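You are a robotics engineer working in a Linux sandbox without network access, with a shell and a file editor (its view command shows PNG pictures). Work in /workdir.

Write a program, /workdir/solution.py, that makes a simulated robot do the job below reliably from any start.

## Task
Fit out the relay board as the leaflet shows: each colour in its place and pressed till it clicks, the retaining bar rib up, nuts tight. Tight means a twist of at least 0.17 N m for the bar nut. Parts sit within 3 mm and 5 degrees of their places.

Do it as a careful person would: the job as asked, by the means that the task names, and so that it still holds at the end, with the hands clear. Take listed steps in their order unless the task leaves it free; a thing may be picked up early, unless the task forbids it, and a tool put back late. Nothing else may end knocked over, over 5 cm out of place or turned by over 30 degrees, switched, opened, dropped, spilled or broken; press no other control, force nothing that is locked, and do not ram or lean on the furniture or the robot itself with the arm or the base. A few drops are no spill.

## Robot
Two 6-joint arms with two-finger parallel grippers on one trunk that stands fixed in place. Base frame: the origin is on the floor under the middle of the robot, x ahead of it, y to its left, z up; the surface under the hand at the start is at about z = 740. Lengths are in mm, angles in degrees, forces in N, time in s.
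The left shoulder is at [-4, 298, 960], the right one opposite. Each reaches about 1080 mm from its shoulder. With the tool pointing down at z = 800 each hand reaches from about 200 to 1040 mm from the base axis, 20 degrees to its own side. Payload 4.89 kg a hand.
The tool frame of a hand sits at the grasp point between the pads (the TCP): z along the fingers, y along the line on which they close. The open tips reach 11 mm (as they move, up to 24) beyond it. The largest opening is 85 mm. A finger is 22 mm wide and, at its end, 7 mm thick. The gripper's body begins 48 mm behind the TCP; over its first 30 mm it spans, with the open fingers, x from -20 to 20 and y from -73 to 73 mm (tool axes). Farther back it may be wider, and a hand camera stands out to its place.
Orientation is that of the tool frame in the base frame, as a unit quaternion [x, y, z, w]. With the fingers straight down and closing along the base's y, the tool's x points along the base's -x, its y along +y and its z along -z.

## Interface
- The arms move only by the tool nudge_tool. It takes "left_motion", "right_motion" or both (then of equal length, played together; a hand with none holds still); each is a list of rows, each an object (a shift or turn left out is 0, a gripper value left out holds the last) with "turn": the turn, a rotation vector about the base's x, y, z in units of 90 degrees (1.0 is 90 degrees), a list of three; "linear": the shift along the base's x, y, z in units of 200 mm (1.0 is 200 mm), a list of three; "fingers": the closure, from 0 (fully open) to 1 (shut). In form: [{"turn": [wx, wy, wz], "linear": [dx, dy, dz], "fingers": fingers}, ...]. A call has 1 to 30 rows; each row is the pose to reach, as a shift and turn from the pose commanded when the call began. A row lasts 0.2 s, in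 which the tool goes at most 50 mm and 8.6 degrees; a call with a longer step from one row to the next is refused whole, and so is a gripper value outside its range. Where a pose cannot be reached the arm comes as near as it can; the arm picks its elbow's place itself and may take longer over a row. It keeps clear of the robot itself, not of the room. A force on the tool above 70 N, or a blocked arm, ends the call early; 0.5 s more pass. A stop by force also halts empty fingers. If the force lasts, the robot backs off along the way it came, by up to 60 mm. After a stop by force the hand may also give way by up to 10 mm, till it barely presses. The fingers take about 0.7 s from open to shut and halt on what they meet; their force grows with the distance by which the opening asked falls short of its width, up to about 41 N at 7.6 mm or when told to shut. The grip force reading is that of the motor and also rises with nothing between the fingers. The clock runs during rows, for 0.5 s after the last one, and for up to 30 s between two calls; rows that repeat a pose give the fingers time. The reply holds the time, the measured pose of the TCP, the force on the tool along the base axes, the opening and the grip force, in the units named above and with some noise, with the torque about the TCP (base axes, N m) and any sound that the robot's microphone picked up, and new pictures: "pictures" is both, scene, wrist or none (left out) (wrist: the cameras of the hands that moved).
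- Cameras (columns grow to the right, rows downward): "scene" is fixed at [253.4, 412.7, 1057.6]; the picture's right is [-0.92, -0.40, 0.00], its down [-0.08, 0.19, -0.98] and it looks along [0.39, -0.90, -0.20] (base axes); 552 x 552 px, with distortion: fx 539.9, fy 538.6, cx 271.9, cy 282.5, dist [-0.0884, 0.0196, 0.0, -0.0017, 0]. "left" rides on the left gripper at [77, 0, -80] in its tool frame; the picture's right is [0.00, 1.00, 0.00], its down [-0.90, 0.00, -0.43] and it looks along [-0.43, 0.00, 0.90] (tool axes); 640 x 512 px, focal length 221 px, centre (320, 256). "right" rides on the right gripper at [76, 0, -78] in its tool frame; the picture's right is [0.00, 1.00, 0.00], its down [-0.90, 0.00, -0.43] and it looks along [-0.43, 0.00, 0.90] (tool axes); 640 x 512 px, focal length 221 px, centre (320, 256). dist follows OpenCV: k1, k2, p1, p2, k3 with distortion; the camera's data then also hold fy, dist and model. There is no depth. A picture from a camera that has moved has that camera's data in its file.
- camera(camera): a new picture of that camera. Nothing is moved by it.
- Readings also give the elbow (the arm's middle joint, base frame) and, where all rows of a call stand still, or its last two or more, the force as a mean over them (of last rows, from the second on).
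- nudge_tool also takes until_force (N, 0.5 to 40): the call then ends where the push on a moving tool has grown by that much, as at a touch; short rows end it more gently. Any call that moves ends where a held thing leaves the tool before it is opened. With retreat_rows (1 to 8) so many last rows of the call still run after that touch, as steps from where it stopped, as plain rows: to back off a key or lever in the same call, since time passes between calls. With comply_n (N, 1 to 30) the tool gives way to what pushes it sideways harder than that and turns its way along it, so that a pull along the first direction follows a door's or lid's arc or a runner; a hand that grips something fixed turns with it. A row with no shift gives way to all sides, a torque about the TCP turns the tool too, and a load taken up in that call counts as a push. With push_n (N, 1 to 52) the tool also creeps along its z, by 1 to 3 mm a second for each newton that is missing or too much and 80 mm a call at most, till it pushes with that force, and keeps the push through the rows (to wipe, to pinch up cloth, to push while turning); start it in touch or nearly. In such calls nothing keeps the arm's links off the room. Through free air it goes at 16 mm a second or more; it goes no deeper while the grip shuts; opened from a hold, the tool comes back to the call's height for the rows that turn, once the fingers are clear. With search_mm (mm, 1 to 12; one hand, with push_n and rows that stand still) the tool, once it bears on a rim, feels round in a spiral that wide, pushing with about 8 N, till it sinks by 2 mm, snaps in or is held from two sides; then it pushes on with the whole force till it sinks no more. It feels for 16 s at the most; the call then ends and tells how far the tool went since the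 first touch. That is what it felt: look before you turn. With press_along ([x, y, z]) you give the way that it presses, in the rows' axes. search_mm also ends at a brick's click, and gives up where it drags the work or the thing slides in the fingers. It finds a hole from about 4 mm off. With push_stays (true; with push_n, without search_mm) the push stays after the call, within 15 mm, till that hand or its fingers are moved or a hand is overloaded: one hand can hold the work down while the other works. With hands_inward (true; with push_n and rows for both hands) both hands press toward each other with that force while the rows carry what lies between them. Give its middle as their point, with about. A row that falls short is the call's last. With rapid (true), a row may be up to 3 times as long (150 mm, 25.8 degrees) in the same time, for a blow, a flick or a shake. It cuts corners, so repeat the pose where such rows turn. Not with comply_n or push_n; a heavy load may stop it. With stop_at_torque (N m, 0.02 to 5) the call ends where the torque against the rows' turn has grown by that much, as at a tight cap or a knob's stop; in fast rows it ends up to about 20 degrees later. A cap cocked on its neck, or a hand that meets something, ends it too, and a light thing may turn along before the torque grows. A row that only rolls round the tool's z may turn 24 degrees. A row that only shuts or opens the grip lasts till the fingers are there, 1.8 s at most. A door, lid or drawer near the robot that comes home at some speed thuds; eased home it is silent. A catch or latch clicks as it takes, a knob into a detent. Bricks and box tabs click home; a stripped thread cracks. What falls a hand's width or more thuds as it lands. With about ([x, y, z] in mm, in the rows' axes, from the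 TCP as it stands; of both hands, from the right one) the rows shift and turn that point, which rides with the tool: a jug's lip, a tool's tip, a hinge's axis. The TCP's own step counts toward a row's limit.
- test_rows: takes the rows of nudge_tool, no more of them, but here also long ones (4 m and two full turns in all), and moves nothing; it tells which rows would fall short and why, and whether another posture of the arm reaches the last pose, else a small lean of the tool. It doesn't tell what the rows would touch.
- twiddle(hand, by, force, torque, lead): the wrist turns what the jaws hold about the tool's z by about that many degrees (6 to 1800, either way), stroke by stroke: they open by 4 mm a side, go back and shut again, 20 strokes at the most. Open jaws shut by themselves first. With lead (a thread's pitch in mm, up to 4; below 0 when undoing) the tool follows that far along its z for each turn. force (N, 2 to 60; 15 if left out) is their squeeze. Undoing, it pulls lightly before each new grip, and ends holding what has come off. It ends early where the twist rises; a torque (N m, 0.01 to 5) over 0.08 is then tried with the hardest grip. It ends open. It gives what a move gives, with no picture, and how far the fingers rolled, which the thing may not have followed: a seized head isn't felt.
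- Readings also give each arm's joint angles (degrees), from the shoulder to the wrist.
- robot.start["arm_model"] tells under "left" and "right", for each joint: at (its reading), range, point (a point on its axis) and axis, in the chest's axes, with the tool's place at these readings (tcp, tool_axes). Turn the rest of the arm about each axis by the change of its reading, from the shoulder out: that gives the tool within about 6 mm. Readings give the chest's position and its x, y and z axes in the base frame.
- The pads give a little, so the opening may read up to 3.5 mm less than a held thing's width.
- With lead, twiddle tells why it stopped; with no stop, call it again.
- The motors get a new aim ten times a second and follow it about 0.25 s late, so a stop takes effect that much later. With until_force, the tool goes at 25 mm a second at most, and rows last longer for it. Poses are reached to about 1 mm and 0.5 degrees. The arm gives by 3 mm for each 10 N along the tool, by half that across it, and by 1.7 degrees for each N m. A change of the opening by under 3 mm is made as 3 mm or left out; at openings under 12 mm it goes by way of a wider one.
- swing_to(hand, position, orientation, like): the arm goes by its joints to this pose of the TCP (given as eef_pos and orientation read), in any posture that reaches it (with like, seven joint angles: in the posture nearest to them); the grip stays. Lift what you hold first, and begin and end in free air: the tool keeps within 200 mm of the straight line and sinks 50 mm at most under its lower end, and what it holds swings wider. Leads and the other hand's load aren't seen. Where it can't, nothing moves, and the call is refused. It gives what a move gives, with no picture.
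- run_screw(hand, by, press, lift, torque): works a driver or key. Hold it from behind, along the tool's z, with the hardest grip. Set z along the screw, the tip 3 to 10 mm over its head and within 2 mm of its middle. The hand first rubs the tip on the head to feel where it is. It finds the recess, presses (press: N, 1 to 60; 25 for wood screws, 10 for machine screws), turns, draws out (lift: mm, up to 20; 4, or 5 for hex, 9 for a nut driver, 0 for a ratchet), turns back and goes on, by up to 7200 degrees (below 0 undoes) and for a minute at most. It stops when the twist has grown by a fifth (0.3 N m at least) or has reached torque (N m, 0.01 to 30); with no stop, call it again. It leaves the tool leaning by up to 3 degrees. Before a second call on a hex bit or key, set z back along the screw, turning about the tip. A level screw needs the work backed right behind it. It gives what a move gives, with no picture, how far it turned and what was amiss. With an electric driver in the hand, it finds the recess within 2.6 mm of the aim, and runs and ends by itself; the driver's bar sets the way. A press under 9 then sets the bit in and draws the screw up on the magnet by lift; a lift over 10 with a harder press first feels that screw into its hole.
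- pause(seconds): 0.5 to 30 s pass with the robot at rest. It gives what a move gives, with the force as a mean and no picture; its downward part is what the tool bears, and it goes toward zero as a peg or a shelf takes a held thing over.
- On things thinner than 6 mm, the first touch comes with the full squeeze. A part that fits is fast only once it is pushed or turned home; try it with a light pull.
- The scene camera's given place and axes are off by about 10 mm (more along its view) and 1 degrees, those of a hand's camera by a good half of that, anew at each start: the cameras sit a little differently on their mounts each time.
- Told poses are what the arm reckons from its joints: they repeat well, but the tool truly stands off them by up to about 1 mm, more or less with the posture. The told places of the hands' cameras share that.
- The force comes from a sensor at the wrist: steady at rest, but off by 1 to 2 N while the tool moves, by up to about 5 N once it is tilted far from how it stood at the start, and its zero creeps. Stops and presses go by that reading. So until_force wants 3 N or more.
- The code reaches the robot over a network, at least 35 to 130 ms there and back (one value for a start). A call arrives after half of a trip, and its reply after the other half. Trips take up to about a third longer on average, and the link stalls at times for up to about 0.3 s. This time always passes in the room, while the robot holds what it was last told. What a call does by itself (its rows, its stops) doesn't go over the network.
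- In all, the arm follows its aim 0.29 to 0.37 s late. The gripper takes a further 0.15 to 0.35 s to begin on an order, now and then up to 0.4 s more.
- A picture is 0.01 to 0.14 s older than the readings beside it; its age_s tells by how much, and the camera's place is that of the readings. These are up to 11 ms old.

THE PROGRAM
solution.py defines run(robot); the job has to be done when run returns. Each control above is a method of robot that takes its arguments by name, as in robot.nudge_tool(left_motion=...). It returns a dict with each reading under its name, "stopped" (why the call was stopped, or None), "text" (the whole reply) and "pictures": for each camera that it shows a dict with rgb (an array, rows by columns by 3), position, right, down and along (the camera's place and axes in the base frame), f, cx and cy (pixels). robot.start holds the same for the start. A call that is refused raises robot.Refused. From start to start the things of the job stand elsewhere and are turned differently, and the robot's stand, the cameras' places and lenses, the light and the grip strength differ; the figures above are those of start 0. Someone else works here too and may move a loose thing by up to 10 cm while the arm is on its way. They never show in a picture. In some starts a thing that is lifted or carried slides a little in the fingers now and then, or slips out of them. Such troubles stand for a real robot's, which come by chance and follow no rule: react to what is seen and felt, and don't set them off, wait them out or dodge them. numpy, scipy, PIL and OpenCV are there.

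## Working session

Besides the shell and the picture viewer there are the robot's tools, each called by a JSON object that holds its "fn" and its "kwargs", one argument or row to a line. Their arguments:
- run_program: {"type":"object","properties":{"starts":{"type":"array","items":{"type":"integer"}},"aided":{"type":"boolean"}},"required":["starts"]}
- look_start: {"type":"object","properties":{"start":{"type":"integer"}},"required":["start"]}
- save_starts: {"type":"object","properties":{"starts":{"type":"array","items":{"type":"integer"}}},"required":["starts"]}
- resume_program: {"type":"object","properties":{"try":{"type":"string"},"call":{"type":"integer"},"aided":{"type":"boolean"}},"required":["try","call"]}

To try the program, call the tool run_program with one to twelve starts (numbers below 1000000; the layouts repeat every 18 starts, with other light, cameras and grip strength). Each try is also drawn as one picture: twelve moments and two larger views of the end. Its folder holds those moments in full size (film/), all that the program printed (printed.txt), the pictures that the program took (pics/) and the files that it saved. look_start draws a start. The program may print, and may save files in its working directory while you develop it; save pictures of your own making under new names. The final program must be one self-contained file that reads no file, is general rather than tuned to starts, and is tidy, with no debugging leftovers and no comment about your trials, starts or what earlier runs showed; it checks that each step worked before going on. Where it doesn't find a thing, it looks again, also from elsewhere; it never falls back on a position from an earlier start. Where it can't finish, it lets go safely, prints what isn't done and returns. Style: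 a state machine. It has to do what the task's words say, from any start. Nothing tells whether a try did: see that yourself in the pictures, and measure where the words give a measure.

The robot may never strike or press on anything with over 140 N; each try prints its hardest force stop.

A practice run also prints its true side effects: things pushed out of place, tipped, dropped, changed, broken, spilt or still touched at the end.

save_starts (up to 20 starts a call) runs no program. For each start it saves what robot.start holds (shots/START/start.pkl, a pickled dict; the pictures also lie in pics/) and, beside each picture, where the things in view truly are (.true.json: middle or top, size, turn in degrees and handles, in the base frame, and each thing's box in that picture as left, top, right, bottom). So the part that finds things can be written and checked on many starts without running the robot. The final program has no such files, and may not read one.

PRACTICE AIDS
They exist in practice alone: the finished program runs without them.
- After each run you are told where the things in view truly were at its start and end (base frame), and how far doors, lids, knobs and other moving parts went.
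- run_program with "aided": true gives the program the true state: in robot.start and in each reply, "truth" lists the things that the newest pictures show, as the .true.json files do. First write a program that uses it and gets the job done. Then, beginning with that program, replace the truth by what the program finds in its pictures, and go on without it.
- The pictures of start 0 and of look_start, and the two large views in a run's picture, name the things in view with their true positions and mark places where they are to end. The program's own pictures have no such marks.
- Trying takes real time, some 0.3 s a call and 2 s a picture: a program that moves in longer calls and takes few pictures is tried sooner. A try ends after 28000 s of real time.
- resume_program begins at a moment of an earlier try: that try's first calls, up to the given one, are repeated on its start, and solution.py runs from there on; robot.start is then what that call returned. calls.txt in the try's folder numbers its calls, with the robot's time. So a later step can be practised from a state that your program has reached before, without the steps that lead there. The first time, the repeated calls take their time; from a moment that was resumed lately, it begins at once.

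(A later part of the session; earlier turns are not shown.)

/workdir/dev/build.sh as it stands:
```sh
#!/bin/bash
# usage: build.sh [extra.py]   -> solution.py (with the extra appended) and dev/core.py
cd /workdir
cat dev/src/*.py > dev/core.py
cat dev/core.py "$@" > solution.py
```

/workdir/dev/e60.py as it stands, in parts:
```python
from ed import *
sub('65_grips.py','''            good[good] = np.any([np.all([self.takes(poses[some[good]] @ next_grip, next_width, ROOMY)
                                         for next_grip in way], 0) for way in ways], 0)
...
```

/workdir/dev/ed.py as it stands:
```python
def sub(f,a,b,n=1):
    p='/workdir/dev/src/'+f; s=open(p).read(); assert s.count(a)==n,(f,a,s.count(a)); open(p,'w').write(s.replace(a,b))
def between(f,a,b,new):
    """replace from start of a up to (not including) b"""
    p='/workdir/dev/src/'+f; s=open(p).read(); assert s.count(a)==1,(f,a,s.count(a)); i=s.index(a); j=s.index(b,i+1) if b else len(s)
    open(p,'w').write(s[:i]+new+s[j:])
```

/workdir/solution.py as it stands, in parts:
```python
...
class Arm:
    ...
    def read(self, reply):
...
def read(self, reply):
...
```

{"fn": "run_program", "kwargs": {
  "starts": [330,333,348,351,331,335,343,341],
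  "aided": true
}}

```text
start 330: the program ran to its end; ended at 2212 s after 567 calls; force stops 0; side effects: none; picture: runs/042_start330/film.png
truly, at the start (base frame, mm): retaining bar middle [513.0, -391.0, 753.0], turned -92.0 degrees; pillar middle [818.0, -235.0, 762.0], turned 48.0 degrees; pillar middle [727.0, -539.0, 762.0], turned 154.0 degrees; orange relay middle [504.0, -155.0, 750.0], turned -81.0 degrees; blue relay middle [786.0, -368.0, 750.0], turned -27.0 degrees; blue relay middle [551.0, -66.0, 750.0], turned 28.0 degrees; orange relay middle [745.0, -144.0, 750.0], turned -164.0 degrees; red fuse plug middle [659.0, -138.0, 746.0], turned 28.0 degrees; yellow fuse plug middle [742.0, -39.0, 746.0], turned 129.0 degrees; brown fuse plug middle [562.0, -136.0, 746.0], turned -54.0 degrees; green terminal block middle [790.0, -432.0, 748.0], turned -45.0 degrees; green terminal block middle [647.0, -612.0, 748.0], turned 170.0 degrees; grey terminal block middle [719.0, -579.0, 748.0], turned -84.0 degrees; green terminal block middle [580.0, -490.0, 748.0], turned 138.0 degrees; bar nut middle [821.0, -186.0, 748.0], turned -164.0 degrees; bar nut middle [583.0, -387.0, 748.0], turned -107.0 degrees
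truly, at the end (base frame, mm): retaining bar middle [722.0, -310.0, 806.0], turned -90.0 degrees; pillar middle [722.0, -202.0, 776.0], turned 101.0 degrees; pillar middle [722.0, -418.0, 776.0], turned -175.0 degrees; orange relay middle [722.0, -382.0, 774.0], turned -90.0 degrees; blue relay middle [722.0, -286.0, 774.0], turned -90.0 degrees; blue relay middle [722.0, -334.0, 774.0], turned -90.0 degrees; orange relay middle [722.0, -238.0, 774.0], turned 90.0 degrees; red fuse plug middle [675.0, -255.0, 767.0], turned -90.0 degrees; yellow fuse plug middle [675.0, -310.0, 767.0], turned -90.0 degrees; brown fuse plug middle [675.0, -365.0, 767.0], turned -90.0 degrees; green terminal block middle [632.0, -232.0, 766.0], turned 90.0 degrees; green terminal block middle [632.0, -388.0, 766.0], turned -90.0 degrees; grey terminal block middle [632.0, -336.0, 766.0], turned -90.0 degrees; green terminal block middle [632.0, -284.0, 766.0], turned 90.0 degrees; bar nut middle [722.0, -202.0, 812.0], turned -73.0 degrees; bar nut middle [722.0, -418.0, 812.0], turned -162.0 degrees

start 333: the program ran to its end; ended at 1748 s after 465 calls; force stops 0; side effects: none; picture: runs/042_start333/film.png
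truly, at the start (base frame, mm): retaining bar middle [599.0, -453.0, 753.0], turned -2.0 degrees; pillar middle [791.0, -600.0, 762.0], turned -160.0 degrees; pillar middle [763.0, -285.0, 762.0], turned 17.0 degrees; orange relay middle [855.0, -17.0, 750.0], turned 4.0 degrees; blue relay middle [670.0, -9.0, 750.0], turned 28.0 degrees; blue relay middle [703.0, -81.0, 750.0], turned 158.0 degrees; orange relay middle [528.0, -297.0, 750.0], turned -115.0 degrees; red fuse plug middle [575.0, -70.0, 746.0], turned -128.0 degrees; yellow fuse plug middle [576.0, 12.0, 746.0], turned 115.0 degrees; brown fuse plug middle [509.0, -7.0, 746.0], turned 72.0 degrees; green terminal block middle [638.0, -538.0, 748.0], turned -96.0 degrees; green terminal block middle [547.0, -687.0, 748.0], turned 70.0 degrees; grey terminal block middle [484.0, -116.0, 748.0], turned -36.0 degrees; green terminal block middle [474.0, -546.0, 748.0], turned -55.0 degrees; bar nut middle [747.0, -513.0, 748.0], turned 160.0 degrees; bar nut middle [757.0, -558.0, 748.0], turned 93.0 degrees
truly, at the end (base frame, mm): retaining bar middle [671.0, -309.0, 806.0], turned 90.0 degrees; pillar middle [672.0, -418.0, 776.0], turned -156.0 degrees; pillar middle [672.0, -201.0, 776.0], turned 92.0 degrees; orange relay middle [672.0, -238.0, 774.0], turned -90.0 degrees; blue relay middle [672.0, -334.0, 774.0], turned -90.0 degrees; blue relay middle [672.0, -286.0, 774.0], turned -90.0 degrees; orange relay middle [672.0, -382.0, 774.0], turned 90.0 degrees; red fuse plug middle [625.0, -255.0, 767.0], turned -90.0 degrees; yellow fuse plug middle [625.0, -310.0, 767.0], turned 90.0 degrees; brown fuse plug middle [625.0, -365.0, 767.0], turned -90.0 degrees; green terminal block middle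 [582.0, -232.0, 766.0], turned -90.0 degrees; green terminal block middle [582.0, -388.0, 766.0], turned -90.0 degrees; grey terminal block middle [582.0, -336.0, 766.0], turned -90.0 degrees; green terminal block middle [582.0, -284.0, 766.0], turned -90.0 degrees; bar nut middle [672.0, -202.0, 812.0], turned -129.0 degrees; bar nut middle [672.0, -418.0, 812.0], turned 92.0 degrees

start 348: the program ran to its end; ended at 1728 s after 466 calls; force stops 0; side effects: none; picture: runs/042_start348/film.png
truly, at the start (base frame, mm): retaining bar middle [513.0, -391.0, 753.0], turned -92.0 degrees; pillar middle [818.0, -235.0, 762.0], turned 48.0 degrees; pillar middle [727.0, -538.0, 762.0], turned 154.0 degrees; orange relay middle [504.0, -155.0, 750.0], turned -81.0 degrees; blue relay middle [786.0, -368.0, 750.0], turned -27.0 degrees; blue relay middle [551.0, -66.0, 750.0], turned 28.0 degrees; orange relay middle [745.0, -143.0, 750.0], turned -164.0 degrees; red fuse plug middle [659.0, -137.0, 746.0], turned 28.0 degrees; yellow fuse plug middle [742.0, -38.0, 746.0], turned 129.0 degrees; brown fuse plug middle [562.0, -136.0, 746.0], turned -54.0 degrees; green terminal block middle [790.0, -431.0, 748.0], turned -45.0 degrees; green terminal block middle [647.0, -612.0, 748.0], turned 170.0 degrees; grey terminal block middle [719.0, -579.0, 748.0], turned -84.0 degrees; green terminal block middle [580.0, -490.0, 748.0], turned 138.0 degrees; bar nut middle [821.0, -186.0, 748.0], turned -164.0 degrees; bar nut middle [583.0, -387.0, 748.0], turned -107.0 degrees
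truly, at the end (base frame, mm): retaining bar middle [722.0, -309.0, 806.0], turned -90.0 degrees; pillar middle [722.0, -202.0, 776.0], turned 122.0 degrees; pillar middle [722.0, -419.0, 776.0], turned -176.0 degrees; orange relay middle [722.0, -238.0, 774.0], turned 90.0 degrees; blue relay middle [722.0, -286.0, 774.0], turned 90.0 degrees; blue relay middle [722.0, -334.0, 774.0], turned -90.0 degrees; orange relay middle [722.0, -382.0, 774.0], turned -90.0 degrees; red fuse plug middle [675.0, -255.0, 767.0], turned -90.0 degrees; yellow fuse plug middle [675.0, -310.0, 767.0], turned -90.0 degrees; brown fuse plug middle [675.0, -365.0, 767.0], turned -90.0 degrees; green terminal block middle [632.0, -232.0, 766.0], turned -90.0 degrees; green terminal block middle [632.0, -388.0, 766.0], turned -90.0 degrees; grey terminal block middle [632.0, -336.0, 766.0], turned -90.0 degrees; green terminal block middle [632.0, -284.0, 766.0], turned 90.0 degrees; bar nut middle [722.0, -202.0, 812.0], turned -116.0 degrees; bar nut middle [722.0, -418.0, 812.0], turned -161.0 degrees

start 351: the program ran to its end; ended at 1827 s after 486 calls; force stops 0; side effects: none; picture: runs/042_start351/film.png
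truly, at the start (base frame, mm): retaining bar middle [599.0, -453.0, 753.0], turned -2.0 degrees; pillar middle [791.0, -600.0, 762.0], turned -160.0 degrees; pillar middle [763.0, -285.0, 762.0], turned 17.0 degrees; orange relay middle [855.0, -17.0, 750.0], turned 4.0 degrees; blue relay middle [670.0, -9.0, 750.0], turned 28.0 degrees; blue relay middle [703.0, -81.0, 750.0], turned 158.0 degrees; orange relay middle [528.0, -297.0, 750.0], turned -115.0 degrees; red fuse plug middle [575.0, -70.0, 746.0], turned -128.0 degrees; yellow fuse plug middle [576.0, 12.0, 746.0], turned 115.0 degrees; brown fuse plug middle [509.0, -7.0, 746.0], turned 72.0 degrees; green terminal block middle [638.0, -538.0, 748.0], turned -96.0 degrees; green terminal block middle [547.0, -687.0, 748.0], turned 70.0 degrees; grey terminal block middle [484.0, -116.0, 748.0], turned -36.0 degrees; green terminal block middle [474.0, -546.0, 748.0], turned -55.0 degrees; bar nut middle [747.0, -513.0, 748.0], turned 160.0 degrees; bar nut middle [757.0, -558.0, 748.0], turned 93.0 degrees
truly, at the end (base frame, mm): retaining bar middle [672.0, -309.0, 806.0], turned 90.0 degrees; pillar middle [672.0, -418.0, 776.0], turned -146.0 degrees; pillar middle [672.0, -202.0, 776.0], turned 92.0 degrees; orange relay middle [672.0, -238.0, 774.0], turned -90.0 degrees; blue relay middle [672.0, -334.0, 774.0], turned -90.0 degrees; blue relay middle [672.0, -286.0, 774.0], turned -90.0 degrees; orange relay middle [672.0, -382.0, 774.0], turned 89.0 degrees; red fuse plug middle [625.0, -255.0, 767.0], turned -90.0 degrees; yellow fuse plug middle [625.0, -310.0, 767.0], turned 90.0 degrees; brown fuse plug middle [625.0, -365.0, 767.0], turned -90.0 degrees; green terminal block middle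 [582.0, -232.0, 766.0], turned -90.0 degrees; green terminal block middle [582.0, -388.0, 766.0], turned -90.0 degrees; grey terminal block middle [582.0, -336.0, 766.0], turned -90.0 degrees; green terminal block middle [582.0, -284.0, 766.0], turned -90.0 degrees; bar nut middle [672.0, -202.0, 812.0], turned -129.0 degrees; bar nut middle [672.0, -418.0, 812.0], turned 49.0 degrees

start 331: the program ran to its end; ended at 2176 s after 584 calls; force stops 0; side effects: none; picture: runs/042_start331/film.png
truly, at the start (base frame, mm): retaining bar middle [554.0, -319.0, 755.0], turned 75.0 degrees; pillar middle [656.0, -487.0, 762.0], turned -71.0 degrees; pillar middle [782.0, -490.0, 762.0], turned 82.0 degrees; orange relay middle [844.0, -379.0, 750.0], turned -96.0 degrees; blue relay middle [857.0, -162.0, 750.0], turned -65.0 degrees; blue relay middle [681.0, -19.0, 750.0], turned 164.0 degrees; orange relay middle [616.0, -156.0, 750.0], turned 5.0 degrees; red fuse plug middle [568.0, -95.0, 746.0], turned 43.0 degrees; yellow fuse plug middle [805.0, -62.0, 746.0], turned 47.0 degrees; brown fuse plug middle [840.0, -241.0, 746.0], turned 134.0 degrees; green terminal block middle [724.0, -470.0, 748.0], turned -110.0 degrees; green terminal block middle [919.0, -593.0, 748.0], turned -48.0 degrees; grey terminal block middle [555.0, -478.0, 748.0], turned 172.0 degrees; green terminal block middle [826.0, -439.0, 748.0], turned 104.0 degrees; bar nut middle [821.0, -575.0, 748.0], turned -87.0 degrees; bar nut middle [756.0, -682.0, 748.0], turned -140.0 degrees
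truly, at the end (base frame, mm): retaining bar middle [772.0, -310.0, 806.0], turned 90.0 degrees; pillar middle [772.0, -418.0, 776.0], turned -65.0 degrees; pillar middle [772.0, -201.0, 776.0], turned 172.0 degrees; orange relay middle [772.0, -238.0, 774.0], turned 90.0 degrees; blue relay middle [772.0, -334.0, 774.0], turned -90.0 degrees; blue relay middle [772.0, -286.0, 774.0], turned -90.0 degrees; orange relay middle [772.0, -382.0, 774.0], turned -90.0 degrees; red fuse plug middle [725.0, -255.0, 767.0], turned -90.0 degrees; yellow fuse plug middle [725.0, -310.0, 767.0], turned -90.0 degrees; brown fuse plug middle [725.0, -365.0, 767.0], turned -90.0 degrees; green terminal block middle [682.0, -284.0, 766.0], turned 90.0 degrees; green terminal block middle [682.0, -388.0, 766.0], turned -90.0 degrees; grey terminal block middle [682.0, -336.0, 766.0], turned -90.0 degrees; green terminal block middle [682.0, -232.0, 766.0], turned 90.0 degrees; bar nut middle [772.0, -202.0, 812.0], turned -13.0 degrees; bar nut middle [772.0, -418.0, 812.0], turned -71.0 degrees

start 335: the program ran to its end; ended at 2011 s after 513 calls; force stops 0; side effects: none; picture: runs/042_start335/film.png
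truly, at the start (base frame, mm): retaining bar middle [497.0, -244.0, 759.0], turned 39.0 degrees; pillar middle [511.0, -590.0, 762.0], turned -66.0 degrees; pillar middle [721.0, -386.0, 762.0], turned 141.0 degrees; orange relay middle [822.0, -12.0, 750.0], turned 11.0 degrees; blue relay middle [707.0, -65.0, 750.0], turned 144.0 degrees; blue relay middle [546.0, -43.0, 750.0], turned 16.0 degrees; orange relay middle [649.0, -155.0, 750.0], turned -58.0 degrees; red fuse plug middle [775.0, -388.0, 746.0], turned -111.0 degrees; yellow fuse plug middle [444.0, -95.0, 746.0], turned 43.0 degrees; brown fuse plug middle [469.0, -23.0, 746.0], turned -5.0 degrees; green terminal block middle [579.0, -621.0, 748.0], turned 56.0 degrees; green terminal block middle [582.0, -459.0, 748.0], turned 20.0 degrees; grey terminal block middle [455.0, -423.0, 748.0], turned -133.0 degrees; green terminal block middle [710.0, -528.0, 748.0], turned -177.0 degrees; bar nut middle [642.0, -563.0, 748.0], turned 61.0 degrees; bar nut middle [517.0, -489.0, 748.0], turned -83.0 degrees
truly, at the end (base frame, mm): retaining bar middle [672.0, -311.0, 806.0], turned 90.0 degrees; pillar middle [672.0, -418.0, 776.0], turned -22.0 degrees; pillar middle [672.0, -202.0, 776.0], turned -108.0 degrees; orange relay middle [672.0, -382.0, 774.0], turned -90.0 degrees; blue relay middle [672.0, -334.0, 774.0], turned -90.0 degrees; blue relay middle [672.0, -286.0, 774.0], turned -90.0 degrees; orange relay middle [672.0, -238.0, 774.0], turned 90.0 degrees; red fuse plug middle [625.0, -255.0, 767.0], turned -90.0 degrees; yellow fuse plug middle [625.0, -310.0, 767.0], turned -90.0 degrees; brown fuse plug middle [625.0, -365.0, 767.0], turned -90.0 degrees; green terminal block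 middle [582.0, -388.0, 766.0], turned -90.0 degrees; green terminal block middle [582.0, -232.0, 766.0], turned -90.0 degrees; grey terminal block middle [582.0, -336.0, 766.0], turned -90.0 degrees; green terminal block middle [582.0, -284.0, 766.0], turned -90.0 degrees; bar nut middle [672.0, -418.0, 812.0], turned 28.0 degrees; bar nut middle [672.0, -202.0, 812.0], turned 0.0 degrees

start 343: the program ran to its end; ended at 1883 s after 491 calls; force stops 0; side effects: none; picture: runs/042_start343/film.png
truly, at the start (base frame, mm): retaining bar middle [577.0, -500.0, 758.0], turned 132.0 degrees; pillar middle [499.0, -713.0, 762.0], turned -132.0 degrees; pillar middle [462.0, -662.0, 762.0], turned -103.0 degrees; orange relay middle [739.0, -264.0, 750.0], turned -3.0 degrees; blue relay middle [729.0, -325.0, 750.0], turned 108.0 degrees; blue relay middle [618.0, -174.0, 750.0], turned 80.0 degrees; orange relay middle [539.0, -97.0, 750.0], turned -11.0 degrees; red fuse plug middle [754.0, -463.0, 746.0], turned 61.0 degrees; yellow fuse plug middle [441.0, -141.0, 746.0], turned -107.0 degrees; brown fuse plug middle [720.0, -150.0, 746.0], turned -10.0 degrees; green terminal block middle [441.0, -569.0, 748.0], turned 39.0 degrees; green terminal block middle [539.0, -688.0, 748.0], turned -90.0 degrees; grey terminal block middle [665.0, -651.0, 748.0], turned 135.0 degrees; green terminal block middle [428.0, -470.0, 748.0], turned 98.0 degrees; bar nut middle [720.0, -729.0, 748.0], turned 164.0 degrees; bar nut middle [737.0, -655.0, 748.0], turned -83.0 degrees
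truly, at the end (base frame, mm): retaining bar middle [672.0, -361.0, 806.0], turned -90.0 degrees; pillar middle [672.0, -468.0, 776.0], turned -87.0 degrees; pillar middle [672.0, -252.0, 776.0], turned 19.0 degrees; orange relay middle [672.0, -432.0, 774.0], turned -90.0 degrees; blue relay middle [672.0, -336.0, 774.0], turned -90.0 degrees; blue relay middle [672.0, -384.0, 774.0], turned -90.0 degrees; orange relay middle [672.0, -288.0, 774.0], turned -90.0 degrees; red fuse plug middle [625.0, -305.0, 767.0], turned -90.0 degrees; yellow fuse plug middle [625.0, -360.0, 767.0], turned -90.0 degrees; brown fuse plug middle [625.0, -415.0, 767.0], turned -91.0 degrees; green terminal block middle [582.0, -334.0, 766.0], turned -91.0 degrees; green terminal block middle [582.0, -438.0, 766.0], turned -90.0 degrees; grey terminal block middle [582.0, -386.0, 766.0], turned -90.0 degrees; green terminal block middle [582.0, -282.0, 766.0], turned -90.0 degrees; bar nut middle [672.0, -468.0, 812.0], turned 180.0 degrees; bar nut middle [672.0, -252.0, 812.0], turned 173.0 degrees

start 341: the program ran to its end; ended at 2199 s after 564 calls; force stops 0; side effects: none; picture: runs/042_start341/film.png
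truly, at the start (base frame, mm): retaining bar middle [512.0, -363.0, 749.0], turned 83.0 degrees; pillar middle [592.0, -204.0, 762.0], turned -54.0 degrees; pillar middle [621.0, -509.0, 762.0], turned 8.0 degrees; orange relay middle [811.0, -399.0, 750.0], turned -166.0 degrees; blue relay middle [714.0, -92.0, 750.0], turned -15.0 degrees; blue relay middle [736.0, -152.0, 750.0], turned 27.0 degrees; orange relay middle [607.0, -100.0, 750.0], turned 75.0 degrees; red fuse plug middle [666.0, -148.0, 746.0], turned 45.0 degrees; yellow fuse plug middle [569.0, -33.0, 746.0], turned 132.0 degrees; brown fuse plug middle [651.0, 40.0, 746.0], turned 32.0 degrees; green terminal block middle [583.0, -367.0, 748.0], turned 42.0 degrees; green terminal block middle [773.0, -496.0, 748.0], turned -113.0 degrees; grey terminal block middle [589.0, -267.0, 748.0], turned -179.0 degrees; green terminal block middle [759.0, -553.0, 748.0], turned 158.0 degrees; bar nut middle [600.0, -584.0, 748.0], turned 34.0 degrees; bar nut middle [782.0, -219.0, 748.0], turned -117.0 degrees
truly, at the end (base frame, mm): retaining bar middle [722.0, -310.0, 806.0], turned 90.0 degrees; pillar middle [722.0, -203.0, 776.0], turned 21.0 degrees; pillar middle [722.0, -419.0, 776.0], turned 37.0 degrees; orange relay middle [722.0, -382.0, 774.0], turned -90.0 degrees; blue relay middle [722.0, -286.0, 774.0], turned -90.0 degrees; blue relay middle [722.0, -334.0, 774.0], turned -90.0 degrees; orange relay middle [722.0, -238.0, 774.0], turned -90.0 degrees; red fuse plug middle [675.0, -255.0, 767.0], turned -90.0 degrees; yellow fuse plug middle [675.0, -310.0, 767.0], turned 90.0 degrees; brown fuse plug middle [675.0, -365.0, 767.0], turned -90.0 degrees; green terminal block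 middle [632.0, -232.0, 766.0], turned -90.0 degrees; green terminal block middle [632.0, -284.0, 766.0], turned -90.0 degrees; grey terminal block middle [632.0, -336.0, 766.0], turned -90.0 degrees; green terminal block middle [632.0, -388.0, 766.0], turned -90.0 degrees; bar nut middle [722.0, -418.0, 812.0], turned -27.0 degrees; bar nut middle [722.0, -202.0, 812.0], turned -138.0 degrees
```

```bash
cd /workdir; for d in runs/042_*; do echo "== $d"; grep "RAISED" $d/log.txt | cut -c1-170; grep -c "PRINT done" $d/log.txt; done; cat runs/042_start330/printed.txt | head
```

```text
== runs/042_start330
  219.7 study RAISED Trouble('the blue relay is not where it seemed to be') call 53
  999.0 take RAISED Trouble('a move was stopped: stopped in row 6 (right hand): the held thing left the tool; the comman call 302
 1366.3 carry RAISED Trouble('a move was stopped: stopped in row 19 (right hand): the held thing left the tool; the comma call 417
 1667.6 take RAISED Trouble('a move was stopped: stopped in row 7 (right hand): the held thing left the tool; the comman call 503
16
== runs/042_start331
  509.8 carry RAISED Trouble('a move was stopped: stopped in row 4 (right hand): the held thing left the tool; the comman call 150
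  864.9 carry RAISED Trouble('a move was stopped: stopped in row 12 (right hand): the held thing left the tool; the comma call 261
 1078.4 carry RAISED Trouble('a move was stopped: stopped in row 5 (right hand): the held thing left the tool; the comman call 328
 1598.3 carry RAISED Trouble('a move was stopped: stopped in row 4 (right hand): the held thing left the tool; the comman call 497
16
== runs/042_start333
16
== runs/042_start335
  465.1 take RAISED Trouble('a move was stopped: stopped in row 7 (right hand): the held thing left the tool; the comman call 130
 1054.6 set_down RAISED Trouble('a move was stopped: stopped in row 10 (right hand): the held thing left the tool; the comma call 313
 1168.2 carry RAISED Trouble('a move was stopped: stopped in row 5 (right hand): the held thing left the tool; the comman call 341
16
== runs/042_start341
  376.9 carry RAISED Trouble('a move was stopped: stopped in row 22 (right hand): the held thing left the tool; the comma call 107
  668.0 carry RAISED Trouble('a move was stopped: stopped in row 6 (right hand): the held thing left the tool; the comman call 188
 1863.2 carry RAISED Trouble('a move was stopped: stopped in row 6 (right hand): the held thing left the tool; the comman call 513
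16
== runs/042_start343
16
== runs/042_start348
16
== runs/042_start351
16
```

View /workdir/runs/042_start330/film.png

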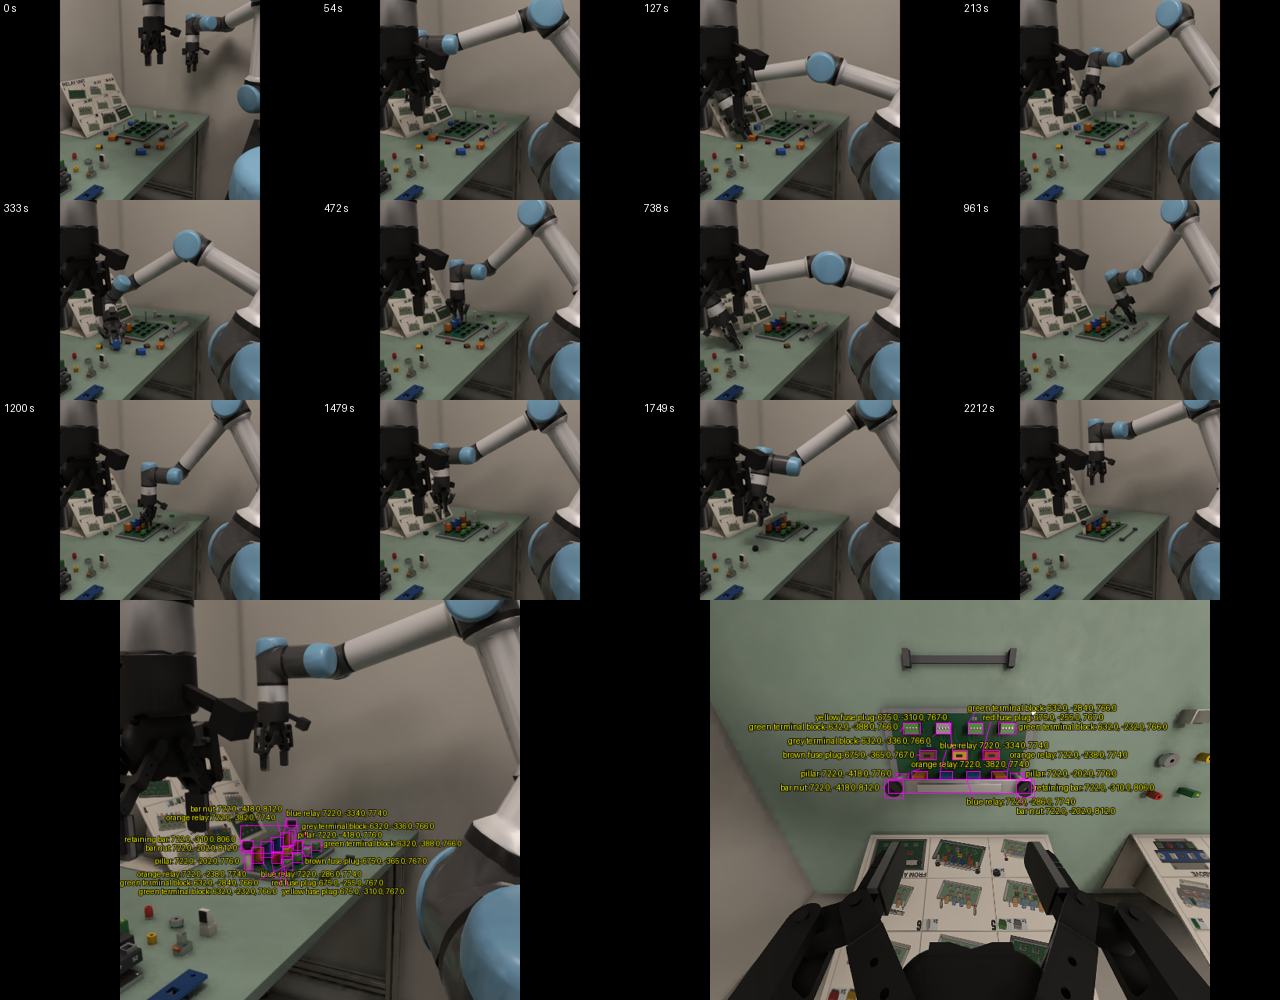

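```bash
cd /workdir && dev/build.sh && cat dev/src/10_geometry.py && wc -l solution.py && grep -n -i "truth\|open(\|pickle\|debug\|trial\|start [0-9]\|earlier\|TODO:\|log(" solution.py; awk 'length>104' solution.py; python3 -m pyflakes solution.py 2>&1 | head; md5sum solution.py
```

```text
"""Fit out the relay board as its leaflet shows.

One arm does the job and the other is parked.  The board is found first and serves to calibrate
the hand camera.  The table is then surveyed, and a state machine takes the leaflet's steps in
their order: look at the part, stand it up on a free spot if it needs that, take it from above,
fit it, and check the result.  Lengths are in mm and angles in degrees; poses are 4 x 4 matrices.
"""
import collections
import functools
import itertools
import math
from dataclasses import dataclass, field, replace
from typing import NamedTuple

import cv2
import numpy as np
from scipy import ndimage
from scipy.optimize import least_squares
from scipy.spatial.transform import Rotation


# ---------------------------------------------------------------------------------- geometry

X, Y, Z = np.eye(3)


class Trouble(Exception):
    """A step did not work."""


def shift(x=0.0, y=0.0, z=0.0):
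    """Pure translations; the arguments broadcast."""
    offset = np.stack(np.broadcast_arrays(x, y, z), -1)
    pose = np.tile(np.eye(4), offset.shape[:-1] + (1, 1))
    pose[..., :3, 3] = offset
    return pose


def spin(vector):
    """Pure rotations from rotation vectors."""
    vector = np.asarray(vector, float)
    pose = np.tile(np.eye(4), vector.shape[:-1] + (1, 1))
    matrix = Rotation.from_rotvec(vector.reshape(-1, 3), degrees=True).as_matrix()
    pose[..., :3, :3] = matrix.reshape(vector.shape[:-1] + (3, 3))
    return pose


def turn(axis, angle):
    """Pure rotations about one axis; the angle broadcasts."""
    return spin(np.asarray(angle, float)[..., None] * axis)


def frame(x_axis, y_axis, z_axis, origin):
    pose = shift(*np.moveaxis(np.asarray(origin, float), -1, 0))
    pose[..., :3, :3] = np.stack([x_axis, y_axis, z_axis], -1)
    return pose


def invert(pose):
    return np.linalg.inv(pose)


def place(pose, points):
    """Points (n x 3) carried by one pose or by a stack of poses."""
    return points @ np.swapaxes(pose[..., :3, :3], -1, -2) + pose[..., None, :3, 3]


def origin(pose):
    return pose[..., :3, 3]


def heading(pose):
    return np.degrees(np.arctan2(pose[..., 1, 0], pose[..., 0, 0]))


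def turn_between(first, second):
    """The rotation vector that leads from one pose to the other."""
    return Rotation.from_matrix(second[:3, :3] @ first[:3, :3].T).as_rotvec(degrees=True)


def wrap(angle):
    return (angle + 180) % 360 - 180


def length(vectors):
    return np.linalg.norm(vectors, axis=-1)


def unit(vectors):
    return vectors / np.maximum(length(vectors)[..., None], 1e-9)


def dot(first, second):
    return (first * second).sum(-1)


def grid(*axes):
    """Every combination of the given values, as one array for each axis."""
    return [axis.ravel() for axis in np.meshgrid(*axes, indexing='ij')]


def rectangle(half_x, half_y, z=0.0):
    return np.array([[-half_x, -half_y, z], [half_x, -half_y, z],
                     [half_x, half_y, z], [-half_x, half_y, z]])


def circle(radius, z=0.0, sides=20):
    angles = np.arange(sides) * 2 * np.pi / sides
    return np.c_[radius * np.cos(angles), radius * np.sin(angles), np.full(sides, z)]


def skin(first, second, spacing):
    """Points all over the convex solid that lies between two matching outlines."""
    def line(a, b):
        return np.linspace(a, b, math.ceil(length(b - a).max() / spacing) + 1)

    patches = [line(line(first[k - 1], first[k]), np.linspace(
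        second[k - 1], second[k], len(line(first[k - 1], first[k])))) for k in range(len(first))]
    for outline in (first, second):
        rim = np.vstack([line(outline[k - 1], outline[k]) for k in range(len(outline))])
        patches.append(line(rim, np.broadcast_to(outline.mean(0), rim.shape)))
    points = np.vstack([patch.reshape(-1, 3) for patch in patches])
    return points[np.unique(np.round(points / (0.6 * spacing)), axis=0, return_index=True)[1]]


DOWN = turn(Y, 180.0)
2382 solution.py
1894:        for step in self.todo:
2029:        if not self.todo:
        span = complex((BAR_WIDTH + y) / 2, -top)    # from a corner of the rib to the plate's far corner
python3.13: No module named pyflakes
446688bb086e56e13b27f6387690ada6  solution.py
```

```bash
cd /workdir/dev && cat > e62.py <<'E'
from ed import *
sub('65_grips.py',"-top)    # from a corner of the rib to the plate's far corner","-top)    # from the rib's corner to the plate's far one")
E
python3 e62.py && cd .. && dev/build.sh && awk 'length>104' solution.py; python3 -c "import ast;ast.parse(open('solution.py').read())"; md5sum solution.py; cp -r dev/src bak/src_14; cp solution.py bak/solution_14.py
```

```text
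f6b849a315acac5be57f37da5bd4cad5  solution.py
```

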